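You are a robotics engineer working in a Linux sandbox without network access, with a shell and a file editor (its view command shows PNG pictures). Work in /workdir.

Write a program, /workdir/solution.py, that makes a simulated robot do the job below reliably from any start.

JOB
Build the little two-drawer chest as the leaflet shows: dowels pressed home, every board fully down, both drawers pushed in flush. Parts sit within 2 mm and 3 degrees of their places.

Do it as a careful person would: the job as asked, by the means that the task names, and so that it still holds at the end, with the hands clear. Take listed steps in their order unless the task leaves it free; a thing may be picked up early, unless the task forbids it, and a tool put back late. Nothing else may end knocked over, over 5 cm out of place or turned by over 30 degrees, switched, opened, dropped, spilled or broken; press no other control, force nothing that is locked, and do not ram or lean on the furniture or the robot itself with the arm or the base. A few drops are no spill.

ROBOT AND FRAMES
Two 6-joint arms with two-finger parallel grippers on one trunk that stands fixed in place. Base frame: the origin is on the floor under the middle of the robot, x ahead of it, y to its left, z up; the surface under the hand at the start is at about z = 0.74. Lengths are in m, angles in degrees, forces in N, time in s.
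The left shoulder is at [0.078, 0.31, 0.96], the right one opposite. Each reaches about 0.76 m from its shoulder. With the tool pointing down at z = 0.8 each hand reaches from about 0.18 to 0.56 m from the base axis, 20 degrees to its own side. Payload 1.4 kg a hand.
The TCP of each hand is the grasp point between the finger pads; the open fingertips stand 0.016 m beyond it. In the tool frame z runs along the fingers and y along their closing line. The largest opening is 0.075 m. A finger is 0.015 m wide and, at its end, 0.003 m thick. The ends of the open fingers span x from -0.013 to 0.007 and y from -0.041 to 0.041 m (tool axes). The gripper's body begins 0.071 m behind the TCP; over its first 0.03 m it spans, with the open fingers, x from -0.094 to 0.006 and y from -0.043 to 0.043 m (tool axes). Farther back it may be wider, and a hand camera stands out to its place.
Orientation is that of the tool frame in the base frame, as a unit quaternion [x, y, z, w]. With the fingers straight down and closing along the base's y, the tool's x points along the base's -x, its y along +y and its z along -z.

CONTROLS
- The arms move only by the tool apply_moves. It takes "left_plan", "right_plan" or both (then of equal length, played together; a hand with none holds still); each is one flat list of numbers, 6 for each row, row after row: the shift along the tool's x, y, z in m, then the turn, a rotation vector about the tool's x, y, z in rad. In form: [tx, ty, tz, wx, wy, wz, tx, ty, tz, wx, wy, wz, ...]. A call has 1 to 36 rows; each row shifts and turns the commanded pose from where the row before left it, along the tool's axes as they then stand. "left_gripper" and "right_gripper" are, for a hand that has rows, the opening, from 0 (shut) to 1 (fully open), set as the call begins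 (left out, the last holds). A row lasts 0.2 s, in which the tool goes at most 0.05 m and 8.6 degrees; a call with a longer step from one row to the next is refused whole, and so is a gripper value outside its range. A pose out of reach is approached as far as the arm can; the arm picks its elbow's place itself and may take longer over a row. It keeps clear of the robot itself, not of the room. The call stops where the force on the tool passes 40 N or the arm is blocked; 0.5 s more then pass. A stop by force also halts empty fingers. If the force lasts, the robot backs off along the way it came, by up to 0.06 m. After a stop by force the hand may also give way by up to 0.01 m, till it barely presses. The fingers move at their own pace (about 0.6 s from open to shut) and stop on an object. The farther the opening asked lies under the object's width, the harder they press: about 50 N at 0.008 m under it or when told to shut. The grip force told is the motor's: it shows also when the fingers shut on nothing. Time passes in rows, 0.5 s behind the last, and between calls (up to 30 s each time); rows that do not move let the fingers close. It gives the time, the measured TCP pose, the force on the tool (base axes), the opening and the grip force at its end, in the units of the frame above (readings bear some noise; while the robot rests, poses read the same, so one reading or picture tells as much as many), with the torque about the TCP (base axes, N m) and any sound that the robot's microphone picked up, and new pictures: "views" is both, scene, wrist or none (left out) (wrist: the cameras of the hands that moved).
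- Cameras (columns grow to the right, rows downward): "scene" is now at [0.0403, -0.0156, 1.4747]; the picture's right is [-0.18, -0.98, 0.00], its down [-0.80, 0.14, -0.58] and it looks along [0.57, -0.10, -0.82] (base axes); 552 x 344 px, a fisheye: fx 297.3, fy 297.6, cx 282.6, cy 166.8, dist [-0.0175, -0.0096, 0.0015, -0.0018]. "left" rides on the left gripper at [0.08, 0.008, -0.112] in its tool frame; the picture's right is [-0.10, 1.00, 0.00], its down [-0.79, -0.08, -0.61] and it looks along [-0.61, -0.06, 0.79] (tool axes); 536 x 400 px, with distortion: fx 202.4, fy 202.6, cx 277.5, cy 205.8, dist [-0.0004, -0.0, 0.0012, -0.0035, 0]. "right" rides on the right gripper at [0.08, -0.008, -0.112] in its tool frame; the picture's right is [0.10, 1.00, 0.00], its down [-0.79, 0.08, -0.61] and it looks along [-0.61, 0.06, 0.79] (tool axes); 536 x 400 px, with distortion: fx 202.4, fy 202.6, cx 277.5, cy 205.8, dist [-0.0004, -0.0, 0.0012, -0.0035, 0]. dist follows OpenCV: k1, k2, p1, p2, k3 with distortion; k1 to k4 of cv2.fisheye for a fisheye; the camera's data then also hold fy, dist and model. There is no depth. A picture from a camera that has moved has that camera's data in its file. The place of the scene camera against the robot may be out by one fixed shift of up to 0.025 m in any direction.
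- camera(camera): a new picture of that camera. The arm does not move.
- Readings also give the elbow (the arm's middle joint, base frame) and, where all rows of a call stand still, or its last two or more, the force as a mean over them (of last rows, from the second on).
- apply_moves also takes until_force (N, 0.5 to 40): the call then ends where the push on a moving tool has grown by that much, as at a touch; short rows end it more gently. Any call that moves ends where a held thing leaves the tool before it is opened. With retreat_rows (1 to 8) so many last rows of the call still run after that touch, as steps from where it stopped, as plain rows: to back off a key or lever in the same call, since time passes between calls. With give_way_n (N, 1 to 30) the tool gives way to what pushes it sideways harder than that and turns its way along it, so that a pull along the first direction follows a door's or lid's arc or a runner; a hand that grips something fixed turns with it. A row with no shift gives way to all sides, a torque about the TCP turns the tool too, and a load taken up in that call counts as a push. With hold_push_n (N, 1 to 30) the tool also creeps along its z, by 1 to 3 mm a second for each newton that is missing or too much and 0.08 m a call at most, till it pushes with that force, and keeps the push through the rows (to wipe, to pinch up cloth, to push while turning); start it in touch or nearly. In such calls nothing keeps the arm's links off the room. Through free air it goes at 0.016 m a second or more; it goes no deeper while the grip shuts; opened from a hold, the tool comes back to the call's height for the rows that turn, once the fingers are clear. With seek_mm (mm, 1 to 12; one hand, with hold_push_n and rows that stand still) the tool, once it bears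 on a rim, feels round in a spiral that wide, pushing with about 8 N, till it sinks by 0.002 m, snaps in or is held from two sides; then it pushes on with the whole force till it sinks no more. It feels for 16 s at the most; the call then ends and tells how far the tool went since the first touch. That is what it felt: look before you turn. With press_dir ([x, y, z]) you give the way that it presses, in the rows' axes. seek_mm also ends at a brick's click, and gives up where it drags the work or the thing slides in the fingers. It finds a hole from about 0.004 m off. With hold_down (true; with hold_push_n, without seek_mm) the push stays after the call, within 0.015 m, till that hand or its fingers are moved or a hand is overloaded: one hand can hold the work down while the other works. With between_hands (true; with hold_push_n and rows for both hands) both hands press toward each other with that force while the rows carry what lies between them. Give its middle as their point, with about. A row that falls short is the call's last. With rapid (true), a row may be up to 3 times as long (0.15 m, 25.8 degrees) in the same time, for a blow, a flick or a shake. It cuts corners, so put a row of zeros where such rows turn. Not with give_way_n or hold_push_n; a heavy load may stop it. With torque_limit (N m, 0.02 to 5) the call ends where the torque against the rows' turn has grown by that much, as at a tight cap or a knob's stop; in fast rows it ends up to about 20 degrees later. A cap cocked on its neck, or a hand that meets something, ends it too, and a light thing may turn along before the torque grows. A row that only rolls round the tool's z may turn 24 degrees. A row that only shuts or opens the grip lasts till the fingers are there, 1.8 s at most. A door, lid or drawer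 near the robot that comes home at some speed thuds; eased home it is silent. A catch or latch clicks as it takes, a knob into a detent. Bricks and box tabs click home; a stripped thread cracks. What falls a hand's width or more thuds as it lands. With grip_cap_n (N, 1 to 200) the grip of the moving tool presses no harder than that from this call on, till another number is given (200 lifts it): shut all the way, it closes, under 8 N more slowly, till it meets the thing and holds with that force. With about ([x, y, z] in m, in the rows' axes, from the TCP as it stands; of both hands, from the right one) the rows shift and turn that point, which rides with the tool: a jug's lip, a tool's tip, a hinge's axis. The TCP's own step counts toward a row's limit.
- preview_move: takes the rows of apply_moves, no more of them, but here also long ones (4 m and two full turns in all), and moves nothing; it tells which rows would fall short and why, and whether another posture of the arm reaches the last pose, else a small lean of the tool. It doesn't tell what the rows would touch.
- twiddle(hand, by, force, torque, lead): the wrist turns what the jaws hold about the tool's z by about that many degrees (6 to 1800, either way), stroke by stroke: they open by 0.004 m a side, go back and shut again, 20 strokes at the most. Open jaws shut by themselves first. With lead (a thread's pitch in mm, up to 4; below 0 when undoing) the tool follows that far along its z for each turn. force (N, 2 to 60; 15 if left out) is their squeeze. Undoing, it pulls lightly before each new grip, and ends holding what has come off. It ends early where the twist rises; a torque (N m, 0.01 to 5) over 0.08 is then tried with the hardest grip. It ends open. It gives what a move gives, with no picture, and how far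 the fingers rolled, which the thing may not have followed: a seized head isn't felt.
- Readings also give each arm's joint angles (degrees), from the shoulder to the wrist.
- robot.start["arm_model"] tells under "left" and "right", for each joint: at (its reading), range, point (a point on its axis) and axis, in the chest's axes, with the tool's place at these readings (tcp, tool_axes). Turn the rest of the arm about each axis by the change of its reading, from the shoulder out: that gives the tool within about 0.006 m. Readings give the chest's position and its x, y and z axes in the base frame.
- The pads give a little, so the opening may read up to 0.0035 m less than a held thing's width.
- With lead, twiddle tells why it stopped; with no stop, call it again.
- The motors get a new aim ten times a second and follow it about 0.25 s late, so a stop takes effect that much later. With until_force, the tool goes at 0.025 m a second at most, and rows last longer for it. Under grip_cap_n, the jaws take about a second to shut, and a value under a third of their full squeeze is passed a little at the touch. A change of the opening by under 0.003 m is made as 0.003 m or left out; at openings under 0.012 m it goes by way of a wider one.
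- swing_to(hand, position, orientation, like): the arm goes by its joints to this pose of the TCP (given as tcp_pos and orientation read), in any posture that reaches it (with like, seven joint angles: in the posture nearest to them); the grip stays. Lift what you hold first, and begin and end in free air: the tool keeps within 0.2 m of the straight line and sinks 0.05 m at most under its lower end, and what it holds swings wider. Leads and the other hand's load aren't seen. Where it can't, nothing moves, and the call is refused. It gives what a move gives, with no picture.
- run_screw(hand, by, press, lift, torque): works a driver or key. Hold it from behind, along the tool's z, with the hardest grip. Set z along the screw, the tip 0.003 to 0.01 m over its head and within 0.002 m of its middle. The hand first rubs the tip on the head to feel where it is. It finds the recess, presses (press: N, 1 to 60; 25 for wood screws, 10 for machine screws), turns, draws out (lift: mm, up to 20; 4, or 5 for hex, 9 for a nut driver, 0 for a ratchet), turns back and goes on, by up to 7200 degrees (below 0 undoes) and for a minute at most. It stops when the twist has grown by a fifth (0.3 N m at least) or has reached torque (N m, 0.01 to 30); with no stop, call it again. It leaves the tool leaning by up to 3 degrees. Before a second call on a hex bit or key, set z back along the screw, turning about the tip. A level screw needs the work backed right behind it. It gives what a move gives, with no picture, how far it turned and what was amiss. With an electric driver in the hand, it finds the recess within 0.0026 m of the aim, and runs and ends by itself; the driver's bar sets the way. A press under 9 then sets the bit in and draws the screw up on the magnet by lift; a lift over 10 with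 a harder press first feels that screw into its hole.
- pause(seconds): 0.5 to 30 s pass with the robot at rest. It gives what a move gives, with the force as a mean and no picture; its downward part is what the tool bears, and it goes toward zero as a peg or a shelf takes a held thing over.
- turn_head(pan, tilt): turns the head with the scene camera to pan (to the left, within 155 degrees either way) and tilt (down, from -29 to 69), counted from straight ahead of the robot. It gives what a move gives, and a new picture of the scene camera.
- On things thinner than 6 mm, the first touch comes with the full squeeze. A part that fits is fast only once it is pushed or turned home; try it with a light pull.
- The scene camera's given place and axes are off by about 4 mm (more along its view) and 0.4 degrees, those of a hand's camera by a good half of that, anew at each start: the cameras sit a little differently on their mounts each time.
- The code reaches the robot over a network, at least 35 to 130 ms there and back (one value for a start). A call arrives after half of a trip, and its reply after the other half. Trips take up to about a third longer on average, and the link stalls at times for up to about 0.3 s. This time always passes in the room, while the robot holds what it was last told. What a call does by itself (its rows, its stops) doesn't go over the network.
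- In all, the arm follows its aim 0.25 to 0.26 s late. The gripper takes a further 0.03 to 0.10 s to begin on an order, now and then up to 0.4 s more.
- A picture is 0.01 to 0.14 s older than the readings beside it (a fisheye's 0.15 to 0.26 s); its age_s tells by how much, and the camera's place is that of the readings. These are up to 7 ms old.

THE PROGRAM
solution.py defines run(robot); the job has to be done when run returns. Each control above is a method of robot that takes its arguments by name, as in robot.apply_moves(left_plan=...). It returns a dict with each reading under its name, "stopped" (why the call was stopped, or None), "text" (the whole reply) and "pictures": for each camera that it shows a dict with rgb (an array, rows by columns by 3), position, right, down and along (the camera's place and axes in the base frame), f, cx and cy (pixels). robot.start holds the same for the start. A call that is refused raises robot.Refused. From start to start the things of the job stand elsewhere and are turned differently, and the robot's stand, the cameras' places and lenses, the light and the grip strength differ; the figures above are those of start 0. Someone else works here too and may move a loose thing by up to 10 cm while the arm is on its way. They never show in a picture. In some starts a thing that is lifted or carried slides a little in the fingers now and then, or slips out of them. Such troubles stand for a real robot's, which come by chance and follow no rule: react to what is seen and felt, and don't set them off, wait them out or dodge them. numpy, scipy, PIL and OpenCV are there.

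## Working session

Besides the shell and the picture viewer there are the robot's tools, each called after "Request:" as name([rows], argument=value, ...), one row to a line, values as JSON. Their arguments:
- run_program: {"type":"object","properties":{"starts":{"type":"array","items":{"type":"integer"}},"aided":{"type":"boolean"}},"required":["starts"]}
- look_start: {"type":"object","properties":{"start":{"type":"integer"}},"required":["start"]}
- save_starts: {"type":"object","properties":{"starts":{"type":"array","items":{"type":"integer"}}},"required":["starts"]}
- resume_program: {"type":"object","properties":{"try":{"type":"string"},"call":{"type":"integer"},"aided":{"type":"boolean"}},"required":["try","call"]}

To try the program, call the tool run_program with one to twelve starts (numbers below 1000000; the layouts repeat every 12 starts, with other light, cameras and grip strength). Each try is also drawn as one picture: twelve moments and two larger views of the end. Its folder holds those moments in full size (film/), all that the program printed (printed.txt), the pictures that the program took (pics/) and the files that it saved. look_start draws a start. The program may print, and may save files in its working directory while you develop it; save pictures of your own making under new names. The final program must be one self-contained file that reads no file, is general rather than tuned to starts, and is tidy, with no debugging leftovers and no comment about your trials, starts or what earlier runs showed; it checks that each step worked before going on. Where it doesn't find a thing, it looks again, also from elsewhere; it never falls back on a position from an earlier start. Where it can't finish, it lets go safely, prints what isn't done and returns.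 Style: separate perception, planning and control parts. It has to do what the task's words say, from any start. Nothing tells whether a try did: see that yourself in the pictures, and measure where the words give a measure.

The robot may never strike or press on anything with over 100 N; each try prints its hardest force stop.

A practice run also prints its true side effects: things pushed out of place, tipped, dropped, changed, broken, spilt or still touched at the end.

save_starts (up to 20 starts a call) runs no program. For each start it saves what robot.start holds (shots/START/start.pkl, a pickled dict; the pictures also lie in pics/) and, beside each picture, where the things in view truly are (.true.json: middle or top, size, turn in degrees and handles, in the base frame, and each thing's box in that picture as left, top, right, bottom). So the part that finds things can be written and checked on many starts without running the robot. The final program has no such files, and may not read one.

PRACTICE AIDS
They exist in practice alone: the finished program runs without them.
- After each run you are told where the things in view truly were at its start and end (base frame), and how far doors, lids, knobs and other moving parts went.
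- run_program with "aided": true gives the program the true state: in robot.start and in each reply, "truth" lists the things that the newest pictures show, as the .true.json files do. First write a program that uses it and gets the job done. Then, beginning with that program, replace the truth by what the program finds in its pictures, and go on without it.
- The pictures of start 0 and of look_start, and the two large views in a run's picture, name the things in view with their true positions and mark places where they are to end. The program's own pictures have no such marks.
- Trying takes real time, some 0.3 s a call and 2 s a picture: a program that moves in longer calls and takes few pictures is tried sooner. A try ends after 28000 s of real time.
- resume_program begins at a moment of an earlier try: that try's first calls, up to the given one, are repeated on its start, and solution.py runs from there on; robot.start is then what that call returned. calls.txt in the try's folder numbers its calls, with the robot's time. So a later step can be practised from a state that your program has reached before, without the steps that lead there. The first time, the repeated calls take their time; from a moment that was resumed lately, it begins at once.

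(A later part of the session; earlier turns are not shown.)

```bash
cd /workdir; cat src/k_board.py src/l_dowels.py
```

```text
# ======================================================================================
# The job: handling parts, and bringing the work within reach
# ======================================================================================

UP = np.array([0, 0, 1.0])
IN_HAND = spread(1.2, 0.3, 1.2, 0.5, 2, 0.4)


def drawer_places(spacing, turns):
    """Poses at which a drawer rests safely on the board."""
    return [pose((x, y, 0), rot_z(turn)) @ pose((-0.055, 0, 0)) for turn in turns
            for x in np.arange(-0.15, 0.151, spacing) for y in np.arange(-0.324, 0.325, spacing)]


class Bench:
    """Takes hold of parts and moves them about."""

    def __init__(self, survey):
        self.survey, self.rig, self.world, self.cal, self.plan = survey, survey.rig, survey.world, survey.cal, survey.plan

    def go(self, hand, tool, opening=None):
        """Takes a hand to a pose, with the other one out of its way."""
        if self.plan.near(hand, tool):
            self.rig.park(other(hand))
        self.rig.travel(hand, tool, opening)

    def line_up(self, hand, aim, gap, point=TIP_MIDDLE, way=UP, within=0.0008, turn=DEG):
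        """Brings a hand, under its camera's eye, to a gap short of the pose that the aim gives by the latest picture."""
        for _ in range(3):
            self.rig.settle(hand, shifted(aim(), gap * way), point, within, way=way, turn=turn)
            self.rig.look(hand)
            error = self.rig.error(hand, shifted(aim(), gap * way), point)
            if np.linalg.norm(error - 0.6 * (error @ way) * way) < 1.6 * within:
                break

    def grip(self, hand, *widths):
        """Shuts the fingers, and checks that they have stopped on something of one of these widths."""
        width = self.rig.set_fingers(hand, 0)
        if not any(max(wanted - 0.004, 0.001) < width < wanted + 0.0025 for wanted in widths):
            raise Trouble(f'the {hand} fingers have missed their hold')
        return width

    def check_hold(self, part, doubt=IN_HAND):
        """Measures how a part sits in the fingers."""
        part.doubt(doubt, self.rig.tool(part.hand))
        seen = self.rig.look(part.hand)[1]
        if self.rig.arms[part.hand].width < 0.001:
            raise Trouble(f'the {part.name} has slipped from the fingers')
        return part in seen

    def take(self, part, choice):
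        """Grips a wall of a part from above and lifts the part."""
        hand = choice.hand
        self.go(hand, raised(part.pose @ choice.tool, 0.05), choice.opening)
        if part not in self.rig.look(hand)[1]:
            raise Trouble(f'the {part.name} is not where it was')
        self.line_up(hand, lambda: part.pose @ choice.tool, 0.028, within=0.0012)
        self.rig.glide(hand, part.pose @ choice.tool)
        self.rig.settle(hand, part.pose @ choice.tool, within=0.0015, tries=2)
        self.rig.look(hand)
        self.pinch(part, choice)
        self.rig.rise(hand, 0.03)
        self.check_hold(part)

    def pinch(self, part, choice):
        """Shuts the fingers on a wall, which draws it in line with them."""
        self.grip(choice.hand, choice.width)
        off = step_between(choice.tool, inverse(part.pose) @ self.rig.tool(choice.hand))
        part.hand, part.grip = choice.hand, inverse(choice.tool @ step_pose(off * [1, 0, 1, 0, 1, 0]))

    def pass_on(self, part, choice):
        """Has the other hand take a held wall from above."""
        giver, taker = part.hand, choice.hand
        self.bring(part, self.plan.rendezvous(part, choice))
        self.rig.travel(taker, raised(part.pose @ choice.tool, 0.05), choice.opening + 0.006)
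        for gap in (0.028, 0.028, 0):
            self.rig.look(*HANDS)
            self.rig.settle(taker, raised(part.pose @ choice.tool, gap), within=0.0015, tries=3)
        self.pinch(part, choice)
        self.rig.set_fingers(giver, choice.opening + 0.006)
        self.rig.rise(giver, 0.04)
        self.rig.park(giver)
        self.check_hold(part)

    def hover(self, part, place, gap, point=(0, 0, 0), way=UP, within=0.0008, turn=0.5 * DEG):
        """Brings a held part to a gap short of a place, and lines up a point of it."""
        self.line_up(part.hand, lambda: place @ inverse(part.grip), gap, apply(part.grip, point), way, within, turn)

    def bring(self, part, place):
        self.go(part.hand, place @ inverse(part.grip))
        self.check_hold(part)

    def set_down(self, part, place):
        hand = part.hand
        self.bring(part, raised(place, 0.025))
        self.hover(part, place, 0.006, within=0.002, turn=DEG)
        self.rig.glide(hand, raised(place, -0.0015) @ inverse(part.grip), 0.003)
        self.rig.release(hand, self.rig.arms[hand].width + 0.012)
        part.pose = pose([*part.pose[:2, 3], place[2, 3]], rot_z(heading(part.pose)))
        part.doubt(spread(1.5, 1.5, 0.3, 0.3, 0.3, 1.5))
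        self.rig.rise(hand, 0.04)
        self.rig.look(hand)

    def fetch(self, part, last_grips, goals, grips=None, stages=()):
        """Takes up a part so that it can go through its goals, and sets it down for a new grip where that is needed."""
        for _ in range(4):
            choice, stage = self.plan.transfer(part, last_grips, goals, grips or last_grips, stages)
            if not choice:
                break
            self.take(part, choice)
            if stage is None:
                return
            self.set_down(part, stage)
        raise Trouble(f'no hand can bring the {part.name} to its place')

    def move_aside(self, part, grasp):
        """Moves a drawer or the loose top the least way that makes room for a grasp; tells if it could."""
        if part is self.world.top:
            grips, places = TOP_GRIPS, [pose((x, y, 0.025), rot_z(turn * DEG)) for x in (-0.13, -0.115, -0.1, -0.085)
                                        for y in np.arange(-0.05, 0.051, 0.01) for turn in (0, -12, 12)]
        else:
            grips, places = DRAWER_GRIPS, drawer_places(0.012, heading(part.pose) + np.array([0, -20, 20, -45, 45]) * DEG)
        places.sort(key=lambda place: np.linalg.norm(step_between(part.pose, place) * [1, 1, 0, 0, 0, 0.06]))
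        space = Space([part])
        clear = (place for place in self.plan.vacant(part, places)
                 if space.leeway(part.pose @ inverse(place) @ grasp.tool, grasp.opening) > 0.0055)
        for place in itertools.islice(clear, 12):
            choice = self.plan.either(grips, [part.pose, place], [part])
            if choice.score > -5:
                self.take(part, choice)
                self.set_down(part, place)
                return True
        return False

    def push_down(self, point, force):
        """Presses on a point with the shut fingers."""
        choice = self.plan.either(touches(point + 0.008 * UP, -UP), [np.eye(4)])
        if not choice:
            raise Trouble('no hand can press there')
        self.go(choice.hand, raised(choice.tool, 0.015), 0.0)
        self.line_up(choice.hand, lambda: choice.tool, -0.003, within=0.0015)
        snapped = self.rig.press(choice.hand, force, rows=20)
        self.rig.relax(choice.hand)
        self.rig.rise(choice.hand, 0.035)
        return snapped, choice.hand

    def take_handle(self, hand, moved):
        for _ in range(3):
            choice = self.plan.handle(hand, moved)
            if not choice:
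                raise Trouble(f'the {hand} hand finds no hold on the work board')
            self.go(hand, raised(choice.tool, 0.05 if hand == 'right' else 0.075), choice.opening)
            self.survey.update_dowels(self.rig.look(hand)[0][0])
            if Space(self.plan.things()).leeway(choice.tool, choice.opening) > 0.002:
                break
        self.rig.settle(hand, raised(choice.tool, 0.05 if hand == 'right' else 0.075), within=0.002)
        self.line_up(hand, lambda: choice.tool, 0.014, within=0.0012)
        self.rig.glide(hand, choice.tool)
        self.grip(hand, choice.width)
        return choice.opening

    def slide_board(self, goal):
        """Slides the work board with both hands to a pose in the base frame."""
        start = self.cal.board()
        moved = inverse(start) @ goal
        openings = {hand: self.take_handle(hand, moved) for hand in HANDS}
        first = {hand: self.rig.tool(hand) for hand in HANDS}
        way = unit(moved[:3, 3])
        try:
            for stride in range(10):
                gaps = {hand: apply(moved, first[hand][:3, 3]) - self.rig.tool(hand)[:3, 3] for hand in HANDS}
                left_over = max(gap @ way for gap in gaps.values())
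                if left_over < 0.005:
                    break
                rest = max(left_over - 0.05, 0)
                self.rig.follow({hand: self.rig.course(hand, shifted(moved @ first[hand], -rest * way), force=way * 4 * (stride == 0))
                                 for hand in HANDS}, 0.006)
        finally:
            self.rig.relax(*HANDS)
            before, after = (np.array([tools[hand][:3, 3] * [1, 1, 0] for hand in HANDS])
                             for tools in (first, {hand: self.rig.tool(hand) for hand in HANDS}))
            R = rot_z(np.diff([np.arctan2(*(ends[0] - ends[1])[1::-1]) for ends in (before, after)])[0])
            self.survey.shift_board(start @ pose(after.mean(axis=0) - R @ before.mean(axis=0), R), 4 * MM, 0.7 * DEG)
            self.world.dowels = [dowel for dowel in self.world.dowels if dowel.home]
            for hand in HANDS:
                self.rig.release(hand, openings[hand])
            for hand in HANDS:
                self.rig.rise(hand, 0.09, 0.012)
            for hand in HANDS:
                self.rig.look(hand)


# ======================================================================================
# The job: the dowels
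# ======================================================================================

DEEP, SHALLOW = 0.0155, 0.0105
DOWEL_SINKS = 0.011
DOWEL_IN_HAND = spread(1.5, 0.3, 1.5, 1.5, 5, 1.5)


def hole_mouth(hole):
    return np.array([*hole, PLINTH_TOP]) * MM


class Dowelling:
    """Picks up the dowels, stands them up by passing them from hand to hand, and presses them into the plinth."""

    def __init__(self, bench):
        self.bench, self.survey, self.rig, self.world, self.plan = bench, bench.survey, bench.rig, bench.world, bench.plan
        self.empty = list(HOLES)
        self.misses = []

    def ease_at(self, hand, hole):
        """How easily a hand presses a dowel into a hole, and how far it leans for that."""
        options = [(standing_grips(hole_mouth(hole) + [0, 0, 0.022], DEEP, [lean]), lean) for lean in (12, 18, 24)]
        return max((self.plan.ease(hand, grips.tools).max() - (lean - 12) / 5, lean * DEG) for grips, lean in options)

    def holes_of(self, hand):
        """The empty holes that a hand serves about as well as the other one; those it serves far better come first."""
        lead = {hole: max(self.ease_at(hand, hole)[0], -20) - max(self.ease_at(other(hand), hole)[0], -20) for hole in self.empty}
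        return sorted((hole for hole in self.empty if lead[hole] > -1), key=lambda hole: -lead[hole])

    def advance(self):
        """Does the next thing toward one more dowel in the plinth."""
        dowel = next((dowel for dowel in self.world.dowels if dowel.hand), None)
        if dowel is None:
            return self.take_next()
        holes, overlap = self.holes_of(dowel.hand), self.overlap(dowel)
        upright = dowel.grip[2, 2] > 0.8 and 0.0115 < overlap < 0.019
        for hole in holes if upright else ():
            choice = self.way_to_insert(dowel, hole)
            if choice.score > -7:
                return self.insert(dowel, hole, choice)
        if abs(dowel.grip[1, 2]) > 0.5 or overlap > 0.016 or not self.hand_over(dowel):
            self.lay_out(dowel)
        return None

    @staticmethod
    def overlap(dowel):
        """How much of a held dowel's length is not clear of the fingers, counted from its held end."""
        along = np.arange(-0.015, 0.0151, 0.0005)
        points = apply(dowel.grip, along[:, None] * UP) * [1, 0, 1]
        between = Solids([make_hand('', 0, np.eye(4))]).distance(points) < 0.0002
        return along[between].max(initial=-0.015) + 0.015

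    def way_to_take(self, hand, dowel, squeeze, ignore=()):
        if stands(dowel):
            grips = standing_grips(dowel.pose[:3, 3], *((DEEP, (12, 20, 28)) if self.holes_of(hand) else (SHALLOW, (36, 28))))
        elif squeeze:
            return self.plan.squeeze(hand, dowel, ignore)
        else:
            grips = free_end_grips(dowel.pose)
        return self.plan.choose(hand, grips, [np.eye(4)], [dowel, *ignore])

    def choose_dowel(self, ignore=()):
        """The worth of the loose dowel that is best taken next, the dowel, the way to take it, and whether that is a mere squeeze."""
        serves = {hand: bool(self.holes_of(hand)) for hand in HANDS}
        best = (-np.inf, None, Choice(), False)
        for squeeze in (False, True):
            for dowel, hand in itertools.product(self.world.loose_dowels(), HANDS):
                if squeeze and (best[0] > -3.5 or stands(dowel)):
                    continue
                choice = self.way_to_take(hand, dowel, squeeze, ignore)
                direct = serves[hand] if stands(dowel) else serves[other(hand)]
                worth = choice.score - 2.5 * squeeze - 1.5 * (not direct and not squeeze) + 2 * stands(dowel) - 2 * self.missed(dowel)
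                best = max(best, (worth, dowel, choice, squeeze), key=lambda option: option[0])
        return best

    def missed(self, dowel):
        return sum(np.linalg.norm(dowel.pose[:3, 3] - miss) < 0.012 for miss in self.misses)

    def take_next(self):
        """Takes the handiest loose dowel; if none is handy, looks for more or nudges one."""
        if not self.world.loose_dowels():
            self.survey.find_dowels(len(self.empty))
        worth, dowel, choice, squeeze = self.choose_dowel()
        if worth < -6 and len(self.world.loose_dowels()) < len(self.empty):
            self.survey.find_dowels(len(self.empty), views=5)
            worth, dowel, choice, squeeze = self.choose_dowel()
        if worth < -6 and self.clear_way(worth):
            return None
        if worth < -6:
            pushes = [(self.plan.nudge(hand, loose), loose) for loose in self.world.loose_dowels() for hand in HANDS if not stands(loose)]
            push, loose = max(pushes, key=lambda pair: pair[0].score - 2 * self.missed(pair[1]), default=(Choice(), None))
            if push and push.score - 2 * self.missed(loose) > worth - 1:
                return self.nudge(loose, push)
        if not choice:
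            self.world.dowels = [dowel for dowel in self.world.dowels if dowel.home]
            raise Trouble('no loose dowel can be taken')
        return self.pick(dowel, choice, squeeze)

    def clear_way(self, worth):
        """Moves a drawer or the top aside if that makes a dowel much easier to take, and tells if it did."""
        for part in [*self.world.drawers, self.world.top]:
            if Solids([part]).distance(np.array([dowel.pose[:3, 3] for dowel in self.world.loose_dowels()] + [9 * UP]), 0.1).min() < 0.07:
                better, _, choice, _ = self.choose_dowel([part])
                if better > max(worth + 2, -7) and self.bench.move_aside(part, choice):
                    return True
        return False

    def approach(self, dowel, choice, replan):
        """Brings a hand over a dowel and looks; tells the choice as it stands then, or None if the dowel is gone."""
        planned = dowel.pose
        self.misses.append(planned[:3, 3])
        self.bench.go(choice.hand, raised(choice.tool, 0.04), choice.opening)
        dowel.cov = dowel.cov + spread(1.5, 1.5, 1.5, 3, 3, 0) * (not stands(dowel))
        known = list(self.world.dowels)
        self.survey.update_dowels(self.rig.look(choice.hand)[0][0], np.repeat(planned[:2, 3], 2) + [-0.07, 0.07, -0.07, 0.07])
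        if dowel not in self.world.dowels:
            return None
        if self.world.dowels != known or np.linalg.norm(step_between(planned, dowel.pose)[:5] * [1, 1, 1, 0.015, 0.015]) > 0.002:
            choice = replan()
            if choice.score < -9:
                return None
            self.bench.go(choice.hand, raised(choice.tool, 0.04), choice.opening)
        return choice

    def nudge(self, dowel, push):
        push = self.approach(dowel, push, lambda: self.plan.nudge(push.hand, dowel))
        if push:
            stroke = unit(push.tool[:3, 0] * [1, 1, 0]) * (NUDGE + 0.006)
            self.bench.line_up(push.hand, lambda: push.tool, 0.012, within=0.0012)
            self.rig.glide(push.hand, push.tool, 0.005)
            self.rig.glide(push.hand, shifted(push.tool, stroke), 0.004)
            self.world.dowels.remove(dowel)
            self.rig.rise(push.hand, 0.035)
            self.survey.find_dowels(len(self.world.loose_dowels()) + 1, dowel.pose[:3, 3] + stroke, 4)

    def pick(self, dowel, choice, squeeze):
        hand = choice.hand
        choice = self.approach(dowel, choice, lambda: self.way_to_take(hand, dowel, squeeze))
        if not choice:
            return
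        planned = dowel.pose

        def aim():
            return shifted(choice.tool, (dowel.pose - planned)[:3, 3] * [1, 1, stands(dowel)])

        self.bench.line_up(hand, aim, 0.019 if stands(dowel) else 0.011)
        self.rig.glide(hand, raised(aim(), 0 if stands(dowel) else -0.0015), 0.005)
        self.world.dowels.remove(dowel)
        self.clamp(hand, dowel)
        self.world.dowels.append(dowel)
        hole = next((hole for hole in self.empty if np.linalg.norm(hole_mouth(hole)[:2] - planned[:2, 3]) < 0.004), None)
        if hole and stands(dowel):
            self.drive(dowel, hole)
        else:
            self.rig.rise(hand, 0.04)
            self.check_hold(dowel)

    def clamp(self, hand, dowel):
        width, tool = self.bench.grip(hand, 0.008, 0.03), self.rig.tool(hand)
        grip = inverse(tool) @ dowel.pose
        if abs(grip[1, 2]) > 0.5:
            grip[:3, 2] = np.cross([0, 1, 0], tool[2, :3])
        dowel.hand, dowel.grip = hand, clamped(grip, width > 0.02)
        dowel.pose = tool @ dowel.grip

    def check_hold(self, dowel):
        return self.bench.check_hold(dowel, DOWEL_IN_HAND)

    def lay_out(self, dowel):
        """Lays a held dowel on the loose top, where there is room to take it by one end."""
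        hand = dowel.hand
        picker = other(hand) if not self.holes_of(other(hand)) else hand
        axis = dowel.pose[:3, 2]
        level = rot_about(np.cross(axis, unit(axis * [1, 1, 0]))) @ dowel.pose[:3, :3]
        places = [self.world.top.pose @ pose((x, y, 0.019), rot_z(turn) @ level) for x in (-0.03, -0.01, 0.01)
                  for y in np.arange(-0.09, 0.1, 0.03) for turn in np.arange(0, 360, 15) * DEG]
        places = [place for place in places if place[0, 3] > RAILS_END]
        tools = np.array(places) @ inverse(dowel.grip)
        tools[:, 2, 3] += np.maximum(places[0][2, 3] - 0.004 - apply(tools, TIP_CORNERS)[..., 2].min(axis=1), 0)
        opening = self.rig.arms[hand].width + 0.01
        scores = self.plan.ease(hand, tools) + safety(Space(self.plan.things()).leeway(raised(tools, 0.005), opening) - 0.003)
        picks, space = np.array([free_end_grips(place).tools for place in places]), Space(self.plan.things())
        scores = scores[:, None] + self.plan.ease(picker, picks)
        hopeful = scores > scores.max() - 5
        # The dowel may come to rest a little off its place.
        scores[hopeful] += safety(space.leeway(picks[hopeful], 0.018) - 0.005)
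        scores = np.where(hopeful, scores, -np.inf).max(axis=1)
        i = scores.argmax()
        if scores[i] < -14:
            raise Trouble('there is no room to lay the dowel down')
        self.bench.go(hand, raised(tools[i], 0.03))
        self.rig.look(hand)
        self.rig.settle(hand, raised(tools[i], 0.008), within=0.002)
        self.rig.glide(hand, raised(tools[i], -0.001), 0.004)
        self.rig.release(hand, opening)
        dowel.pose = pose([*dowel.pose[:2, 3], places[i][2, 3]], places[i][:3, :3])
        dowel.doubt(spread(3, 3, 0.4, 1, 1, 8))
        self.rig.rise(hand, 0.035)
        self.rig.look(hand)

    def hand_over(self, dowel):
        giver, taker = dowel.hand, other(dowel.hand)
        holes = self.holes_of(taker)
        leans, overlap = ([self.ease_at(taker, holes[0])[1]], DEEP) if holes else ([50 * DEG, 75 * DEG], SHALLOW)
        meeting = self.plan.meeting(dowel, leans, overlap)
        if meeting is None:
            return False
        giving, taking, lean = meeting
        self.bench.go(giver, giving)
        self.check_hold(dowel)
        self.rig.travel(taker, shifted(taking, 0.05 * dowel.pose[:3, 2]), 0.02)
        wanted = axial_grip(lean, min(overlap, 0.028 - self.overlap(dowel)))

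        def aim():
            options = spun(dowel.pose @ FLIP, 360) @ inverse(wanted)
            return options[np.argmax(np.sum(options[:, :3, :3] * taking[:3, :3], axis=(1, 2)))]

        for gap in (0.032, overlap + 0.004, overlap + 0.004):
            self.rig.look(*HANDS)
            self.rig.settle(taker, shifted(aim(), gap * dowel.pose[:3, 2]), way=dowel.pose[:3, 2])
        self.rig.glide(taker, aim(), 0.005)
        self.rig.settle(taker, aim(), within=0.0012, tries=2, way=np.zeros(3))
        self.rig.look(*HANDS)
        self.clamp(taker, dowel)
        dowel.doubt(DOWEL_IN_HAND / 2, self.rig.tool(taker))
        self.rig.set_fingers(giver, 0.02)
        self.rig.glide(giver, self.rig.tool(giver) @ pose((0, 0, -0.04)))
        self.rig.look(*HANDS)
        self.rig.park(giver)
        self.check_hold(dowel)
        return True

    def way_to_insert(self, dowel, hole):
        grips = Grips(0.01, [(tool, 0) for tool in spun(pose(hole_mouth(hole) + DOWEL_END) @ FLIP, 48) @ inverse(dowel.grip)])
        grips.merits = -np.abs(self.plan.cal.joints(dowel.hand, grips.tools)[:, 4]) * 6
        return self.plan.choose(dowel.hand, grips, [np.eye(4)])

    def insert(self, dowel, hole, choice):
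        hand, mouth = dowel.hand, hole_mouth(hole)
        self.bench.go(hand, raised(choice.tool, 0.025))
        self.check_hold(dowel)
        foot = apply(dowel.grip, DOWEL_END)
        self.bench.line_up(hand, lambda: plumb(choice.tool, dowel.grip, mouth), 0.004, foot)
        snapped = self.rig.press(hand, 22, seek_mm=6)
        if not snapped and apply(dowel.pose, DOWEL_END)[2] > mouth[2] - 0.005:
            self.rig.rise(hand, 0.012)
            raise Trouble('the dowel has not found its hole')
        self.drive(dowel, hole, snapped)

    def drive(self, dowel, hole, snapped=False):
        """Presses a dowel that is in its hole home, lets go, and measures how far it stands out."""
        hand, home = dowel.hand, pose(hole_mouth(hole) + DOWEL_END - DOWEL_SINKS * UP)
        snapped = snapped or self.rig.press(hand, 28, rows=15)
        self.rig.relax(hand)
        self.rig.release(hand, 0.02)
        dowel.pose = raised(home, 0 if snapped else 0.002)
        dowel.doubt(spread(0.3, 0.3, 0.5 if snapped else 3, 0.5, 0.5, 0.5))
        self.rig.rise(hand, 0.035)
        seen = dowel in self.rig.look(hand)[1]
        if not seen and not snapped:
            self.world.dowels.remove(dowel)
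            self.survey.find_dowels(len(self.world.loose_dowels()) + 1, home[:3, 3], 3)
        elif dowel.pose[2, 3] < home[2, 3] + (0.002 if snapped else 0.001):
            self.empty.remove(hole)
            dowel.home, dowel.pose = True, home
```

```bash
cd /workdir; cat src/m_carcass.py src/n_drawers.py src/z_job.py dev/y3.py dev/hooks.py dev/mk.sh dev/mk_all.sh
```

```text
# ======================================================================================
# The job: partition, sides, back and top
# ======================================================================================

BACK_PLACES = [pose((0.142, 0, PLINTH_TOP * MM), rot_z(turn * DEG)) for turn in (-90, 90)]
TOP_PLACE = pose(np.array([PLINTH_X, 0, PLINTH_TOP + 75]) * MM)
SEATED = spread(0.5, 0.5, 2, 0.6, 1.2, 0.4)


def back_way(goal):
    return np.array([raised(goal, 0.075), goal])


class Carcass:
    """Puts up the boards of the chest."""

    def __init__(self, bench):
        self.bench, self.survey, self.rig, self.world, self.plan = bench, bench.survey, bench.rig, bench.world, bench.plan

    def stand(self, upright):
        """Stands the partition or a side on its two dowels."""
        goal = pose(np.array([PLINTH_X, UPRIGHTS[upright.name][2], PLINTH_TOP]) * MM)
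        if not upright.hand and not upright.mounted:
            stages = [self.world.top.pose @ pose((-0.01, y, 0.015), rot_z(turn * DEG))
                      for y in (-0.06, -0.03, 0, 0.03, 0.06) for turn in range(-135, 136, 15)]
            self.bench.fetch(upright, UPRIGHT_GRIPS, [goal], stages=stages)
        if upright.hand:
            self.mount(upright, goal, 0.019)
        self.seat(upright, goal, [(-0.056, 0, 0.075), (0.044, 0, 0.075)])

    def fit_back(self):
        """Slides the back down the grooves of the sides."""
        back = self.world.back
        if not back.hand and not back.mounted:
            self.take_back(back)
        goal = max(BACK_PLACES, key=lambda goal: self.plan.ease(back.hand, back_way(goal) @ inverse(back.grip), 0.01).sum() if back.hand
                   else goal[:3, 0] @ back.pose[:3, 0])
        if back.hand:
            self.thread(back, goal)
        self.seat(back, goal, [(-0.07, 0, 0.0735), (0.07, 0, 0.0735)])

    def take_back(self, back):
        """Takes up the back with the hand that is to fit it, or with the other one, which passes it on."""
        direct = best_of([self.plan.either(BACK_GRIPS, [back.pose, *back_way(goal)], [back]) for goal in BACK_PLACES])
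        first, last = self.plan.relay('left', back, BACK_GRIPS, back_way(BACK_PLACES[0]))
        if last and first.score / 3 + last.score - 0.5 > direct.score:
            self.bench.take(back, first)
            self.bench.pass_on(back, last)
        elif direct:
            self.bench.take(back, direct)
        else:
            raise Trouble('no hand can bring the back to its place')

    def thread(self, back, goal):
        """Sets the held back on the sides, behind their grooves, draws it forward until it drops in, and lowers it."""
        hand, landing = back.hand, shifted(goal, (0.004, 0, 0.075))
        self.bench.bring(back, raised(landing, 0.02))
        self.bench.hover(back, landing, 0.005)
        self.rig.glide(hand, raised(landing, -0.004) @ inverse(back.grip), 0.003)
        self.rig.shove(hand, (-0.018, 0, 0), 0.001)
        self.rig.relax(hand)
        self.rig.glide(hand, raised(goal, 0.062) @ inverse(back.grip), 0.003)
        if back.pose[2, 3] > goal[2, 3] + 0.067:
            self.rig.relax(hand)
            self.rig.rise(hand, 0.02)
            raise Trouble('the back has not found its grooves')
        for height in (0.045, 0.025, 0.008):
            self.rig.glide(hand, raised(goal, height) @ inverse(back.grip), 0.004)
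            if back.pose[2, 3] > goal[2, 3] + height + 0.006:
                break
        self.rig.press(hand, 8, rows=20)
        self.leave(back, goal, 0.075)

    def cap(self):
        """Puts the top on the six pins."""
        top, goal = self.world.top, TOP_PLACE
        if not top.hand and not top.mounted:
            self.bench.fetch(top, TOP_GRIPS, [raised(goal, 0.012), goal])
        if top.hand:
            self.mount(top, goal, 0.0097)
        self.seat(top, goal, [(-0.006, y, 0.015) for y in (-0.12, 0, 0.12)])

    def mount(self, part, goal, pegs):
        """Lowers a held board onto pegs that stand out so far, and presses it down."""
        hand = part.hand
        self.bench.bring(part, raised(goal, pegs + 0.02))
        self.bench.hover(part, goal, pegs + 0.003, turn=0.4 * DEG)
        self.rig.press(hand, 25, seek_mm=5)
        if part.pose[2, 3] > goal[2, 3] + pegs - 0.005:
            self.rig.relax(hand)
            self.rig.rise(hand, 0.012)
            raise Trouble(f'the {part.name} has not found its pegs')
        self.leave(part, goal, pegs)

    def leave(self, part, goal, guided):
        """Lets go of a board that is guided over so long a way to its goal, and looks at it."""
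        hand = part.hand
        self.rig.relax(hand)
        self.rig.release(hand, self.rig.arms[hand].width + 0.012)
        part.mounted, part.pose = True, raised(goal, np.clip(part.pose[2, 3] - goal[2, 3], 0, guided))
        part.doubt(SEATED)
        self.rig.rise(hand, 0.04)
        self.rig.look(hand)

    def seat(self, part, goal, points):
        """Measures a mounted board, and presses on those of some points that are still high."""
        for _ in range(2 * len(points)):
            heights = (apply(part.pose, points) - apply(goal, points))[:, 2]
            if heights.max() < 0.0008:
                part.home, part.pose = True, goal
                return
            hand = self.bench.push_down(apply(part.pose, points[heights.argmax()]), 28)[1]
            part.doubt(SEATED)
            self.rig.look(hand)
        raise Trouble(f'the {part.name} does not go fully down')


# ======================================================================================
# The job: the drawers
# ======================================================================================

CHEST_FRONT, BAY_Y, BAY_HALF = 0.0175, 0.06375, 0.0557
# A drawer's way into its bay, over the rail in front: x and z of its front's lower edge, and its dip in degrees.
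DRAWER_WAY = [(-110, 28, 2), (-90, 28, 2), (-68, 28, 2), (-44, 27, 2), (-36, 18.5, 0.5), (-14, 17.5, 0)]
DRAWER_REAR = (0.119, 0, 0.03)
AHEAD = np.array([1.0, 0, 0])


def way_in(bay):
    return [pose((x * MM, bay, z * MM), rot_y(dip * DEG)) for x, z, dip in DRAWER_WAY]


def flush(bay):
    return pose((CHEST_FRONT, bay, PLINTH_TOP * MM))


class Drawers:
    """Slides the drawers into the chest and pushes them flush."""

    def __init__(self, bench):
        self.bench, self.survey, self.rig, self.world, self.plan = bench, bench.survey, bench.rig, bench.world, bench.plan
        self.empty = [-BAY_Y, BAY_Y]
        self.bay = None

    def advance(self):
        """Does the next thing toward one more drawer in its bay."""
        drawers = [drawer for drawer in self.world.drawers if not drawer.home]
        drawer = next((drawer for drawer in drawers if drawer.hand or drawer.mounted), None)
        if drawer is None:
            self.take_next(drawers)
        elif drawer.hand:
            self.slide_in(drawer)
        else:
            self.close(drawer)

    def take_next(self, drawers):
        if not drawers:
            raise Trouble('a drawer is missing')

        def worth(pair):
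            drawer, bay = pair
            direct = self.plan.either(FRONT_GRIPS, [drawer.pose, *way_in(bay)[::5]], [drawer]).score
            return max(direct, self.plan.either(DRAWER_GRIPS, [drawer.pose], [drawer]).score / 3 - 5)

        drawer, self.bay = max(itertools.product(drawers, self.empty), key=worth)
        stages = drawer_places(0.03, np.arange(-90, 91, 30) * DEG)
        self.bench.fetch(drawer, FRONT_GRIPS, way_in(self.bay)[::5], DRAWER_GRIPS, stages)

    def slide_in(self, drawer):
        hand, way = drawer.hand, way_in(self.bay)
        self.bench.bring(drawer, shifted(way[0], (-0.008, 0, 0.02)))
        self.bench.hover(drawer, way[0], 0, DRAWER_REAR, AHEAD, 0.001, 0.6 * DEG)
        for place in way[1:]:
            self.rig.glide(hand, place @ inverse(drawer.grip), 0.004)
            if drawer.pose[0, 3] < place[0, 3] - 0.008:
                self.rig.glide(hand, way[0] @ inverse(drawer.grip), 0.004)
                raise Trouble('the drawer has caught on its way in')
        self.rig.relax(hand)
        self.rig.release(hand, self.rig.arms[hand].width + 0.008)
        drawer.mounted, drawer.pose = True, pose((drawer.pose[0, 3], self.bay, PLINTH_TOP * MM))
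        drawer.doubt(spread(3, 0.7, 0.4, 0.3, 0.3, 0.7))
        self.rig.rise(hand, 0.045)
        self.rig.look(hand)

    def close(self, drawer):
        """Pushes on the drawer's edge that stands out most, until the fingers meet the board beside it."""
        edges = np.array([[0, side * BAY_HALF, 0.045] for side in (-1, 1)])
        proud = CHEST_FRONT - apply(drawer.pose, edges)[:, 0]
        if abs(proud.mean()) < 0.001:
            drawer.home = True
            self.empty.remove(self.bay)
            return
        points = apply(flush(self.bay), edges)
        places = [pose(-gap * AHEAD) for gap in (0.008, proud.max() + 0.01)]
        choices = [self.plan.either(front_touches(point), places, [drawer]) for point in points]
        choice = choices[np.argmax([choice.score + 2000 * out for choice, out in zip(choices, proud)])]
        if not choice:
            raise Trouble('no hand can push the drawer')
        hand = choice.hand
        self.bench.go(hand, shifted(choice.tool, (-proud.max() - 0.015, 0, 0.01)), 0.0)
        self.bench.line_up(hand, lambda: choice.tool, proud.max() + 0.008, way=-AHEAD, within=0.0012)
        if proud.max() > 0.008:
            self.rig.glide(hand, shifted(choice.tool, -0.005 * AHEAD), 0.004)
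            self.rig.settle(hand, shifted(choice.tool, -0.004 * AHEAD), within=0.0012, tries=2, way=AHEAD)
        self.rig.glide(hand, choice.tool, 0.002, force=3 * AHEAD)
        self.rig.relax(hand)
        self.rig.glide(hand, shifted(choice.tool, (-0.025, 0, 0.02)))
        drawer.pose = flush(self.bay)
        drawer.doubt(spread(3, 0.7, 0.4, 0.3, 0.3, 0.7))
        if drawer not in self.rig.look(hand)[1]:
            raise Trouble('the drawer does not show in its bay')


# ======================================================================================
# The job as a whole
# ======================================================================================

WORK_DISTANCE, LONGEST_PULL = 0.37, 0.17


class Job:
    def __init__(self, robot):
        self.world = World()
        self.rig = Rig(robot, self.world)
        self.survey = Survey(self.rig)
        self.bench = Bench(self.survey)
        self.dowelling, self.carcass, self.drawers = Dowelling(self.bench), Carcass(self.bench), Drawers(self.bench)
        self.origin = None

    def persist(self, step, done, setbacks=6, rounds=12):
        """Repeats a step until it is done, and sets things straight after each trouble."""
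        for _ in range(rounds):
            if done():
                return
            try:
                step()
            except Trouble:
                setbacks -= 1
                if setbacks < 0:
                    raise
                self.recover()
        if not done():
            raise Trouble('the step makes no headway')

    def recover(self):
        """Frees the hands, and finds out what has become of their loads."""
        for hand in HANDS:
            arm, load = self.rig.arms[hand], self.world.load(hand)
            self.rig.relax(hand)
            if load and arm.width < 0.001:
                load.hand = None
                if load in self.world.dowels:
                    self.world.dowels.remove(load)
            if not self.world.load(hand):
                self.rig.set_fingers(hand, min(arm.width + 0.01, FULL_OPENING))
            if self.rig.plan.space(hand).clearance(self.rig.tool(hand), arm.width) < 0.015:
                self.rig.rise(hand, 0.035)

    def next_stop(self, goal):
        """The pose nearest to a goal to which the hands can slide the work board with one hold; None if that is hardly a move."""
        here = self.rig.cal.board()
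        distance = np.linalg.norm((goal - here)[:2, 3])
        for length in np.arange(distance, 0.014, -0.006):
            place = blend(here, goal, length / distance)
            if all(self.rig.plan.handle(hand, inverse(here) @ place).score > -4 for hand in HANDS):
                return place
        return None

    def slide_board(self, goal):
        self.persist(lambda: self.bench.slide_board(self.next_stop(goal)), lambda: self.next_stop(goal) is None, 3, 6)

    def draw_board_near(self):
        self.origin = self.rig.cal.board() if self.origin is None else self.origin
        self.slide_board(shifted(self.origin, [-min(self.origin[0, 3] - WORK_DISTANCE, LONGEST_PULL), 0, 0]))

    def set_dowels(self):
        self.persist(self.dowelling.advance, lambda: not self.dowelling.empty, 14, 90)

    def stand_uprights(self):
        for upright in self.world.uprights:
            self.persist(lambda: self.carcass.stand(upright), lambda: upright.home)

    def fit_back(self):
        self.draw_board_near()
        self.persist(self.carcass.fit_back, lambda: self.world.back.home)

    def put_top_on(self):
        self.persist(self.carcass.cap, lambda: self.world.top.home)

    def slide_drawers_in(self):
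        self.persist(self.drawers.advance, lambda: not self.drawers.empty, 8, 30)

    def put_board_back(self):
        self.slide_board(self.origin)
        self.rig.park(*HANDS)
def run(robot): stages(robot,['draw_board_near','set_dowels','stand_uprights','fit_back','put_top_on','slide_drawers_in','put_board_back'])
def show(d): return mm(d.pose[:3,3])
def pose_txt(T): return mm(T[:3,3]),(rotvec(T[:3,:3])/DEG).round(1).tolist()
def hooks():
    for n in ('lay_out','hand_over','insert','drive'):
        wrap(Dowelling,n,before=lambda s,*a,n=n:say('==',n,*[(d.hand,mm(d.grip[:3,3]),d.grip[:3,2].round(2).tolist(),mm(s.overlap(d))) for d in a[:1]],*a[1:2]))
    for n in ('pick','nudge'):
        wrap(Dowelling,n,before=lambda s,d,c,*a,n=n:say('==',n,show(d),true_of(d)[0],c.hand,round(c.score,1),*a,'known',len(s.world.loose_dowels()),'empty',len(s.empty)))
    wrap(Survey,'find_dowels',lambda s,r,*a,**k:say('dowels',[(show(d),true_of(d)[0]) for d in s.world.loose_dowels()]))
    wrap(Rig,'set_fingers',lambda s,r,h,o,**k:say('fingers',h[0],mm(o),mm(r),'tip',mm(apply(s.tool(h),TIP_MIDDLE))))
    wrap(Rig,'press',lambda s,r,h,*a,**k:say('press',h[0],a,r,s.arms[h].force,mm(apply(s.tool(h),TIP_MIDDLE)),[pose_txt(d.pose) for d in s.world.parts() if d.hand]))
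    wrap(Bench,'take',before=lambda s,p,c:say('== take',p.name,pose_txt(p.pose),true_of(p),c.hand,round(c.score,1),mm(c.tool[:3,3]),c.tool[:3,2].round(2)))
    wrap(Bench,'pass_on',before=lambda s,p,c:say('== pass_on',p.name,c.hand,round(c.score,1),mm(c.tool[:3,3]),c.tool[:3,2].round(2)))
    wrap(Bench,'set_down',before=lambda s,p,T:say('== set_down',p.name,pose_txt(T)))
    wrap(Bench,'hover',lambda s,r,p,*a,**k:say('hover',p.name,pose_txt(p.pose),true_of(p)))
    wrap(Bench,'push_down',before=lambda s,p,f:say('== push_down',mm(p),f))
    wrap(Carcass,'seat',before=lambda s,p,*a:say('== seat',p.name,pose_txt(p.pose),true_of(p)))
    wrap(Bench,'move_aside',before=lambda s,p,g:say('== move_aside',p.name,pose_txt(p.pose)))
    wrap(Bench,'slide_board',lambda s,r,g:say('== slid',mm(g[:2,3]),mm(s.cal.board()[:2,3]),true_board() is not None and pose_txt(true_board())))
    wrap(Rig,'shove',lambda s,r,h,*a:say('shove',mm(a[0]),[pose_txt(d.pose) for d in s.world.parts() if d.hand]))
    wrap(Rig,'glide',lambda s,r,h,*a,**k:[say('glide',d.name,pose_txt(d.pose),s.arms[h].force) for d in s.world.parts() if d.hand==h and d.name in ('back','drawer') and len(a)>1 and a[1]<0.005])
    wrap(Drawers,'close',before=lambda s,p:say('== close',pose_txt(p.pose),true_of(p)))
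    wrap(Job,'next_stop',lambda s,r,g:say('next_stop',mm(g[:2,3]),r is not None and mm(r[:2,3]),[round(s.rig.plan.handle(h,np.eye(4)).score,1) for h in HANDS]))
    wrap(Job,'recover',before=lambda s:say('== recover'))
def stages(robot,names,ck=None):
    instrument(robot); hooks(); name=''
    try:
        job=load(ck) if ck else Job(P)
        if not ck: job.survey.begin()
        for name in names:
            (getattr(job,name) if isinstance(name,str) else lambda:name(job))(); name=getattr(name,'__name__',name); keep(job,name); print(name,P.n,round(P.t),end='; ')
    except Exception: say(traceback.format_exc()); print('FAILED',name,traceback.format_exc()[-200:])
    finally: finish()
#!/bin/bash
# usage: mk.sh files... : dev build of solution.py
cd /workdir; cat src/[a-z]_*.py dev/dbg.py dev/probe.py dev/hooks.py "$@" > solution.py; python3 -m py_compile solution.py
#!/bin/bash
cd /workdir; dev/mk.sh dev/y3.py; (timeout 570 python3 dev/mock.py 0 1 2 3 4 5 > /tmp/m1.txt 2>&1 & timeout 570 python3 dev/mock.py 6 7 8 9 10 11 > /tmp/m2.txt 2>&1; wait); cat /tmp/m1.txt /tmp/m2.txt | grep -v '^ \|^$' | sed 's/draw_board_near/near/;s/set_dowels/dow/;s/stand_uprights/up/;s/slide_drawers_in/drw/;s/put_//g' | cut -c1-200
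```

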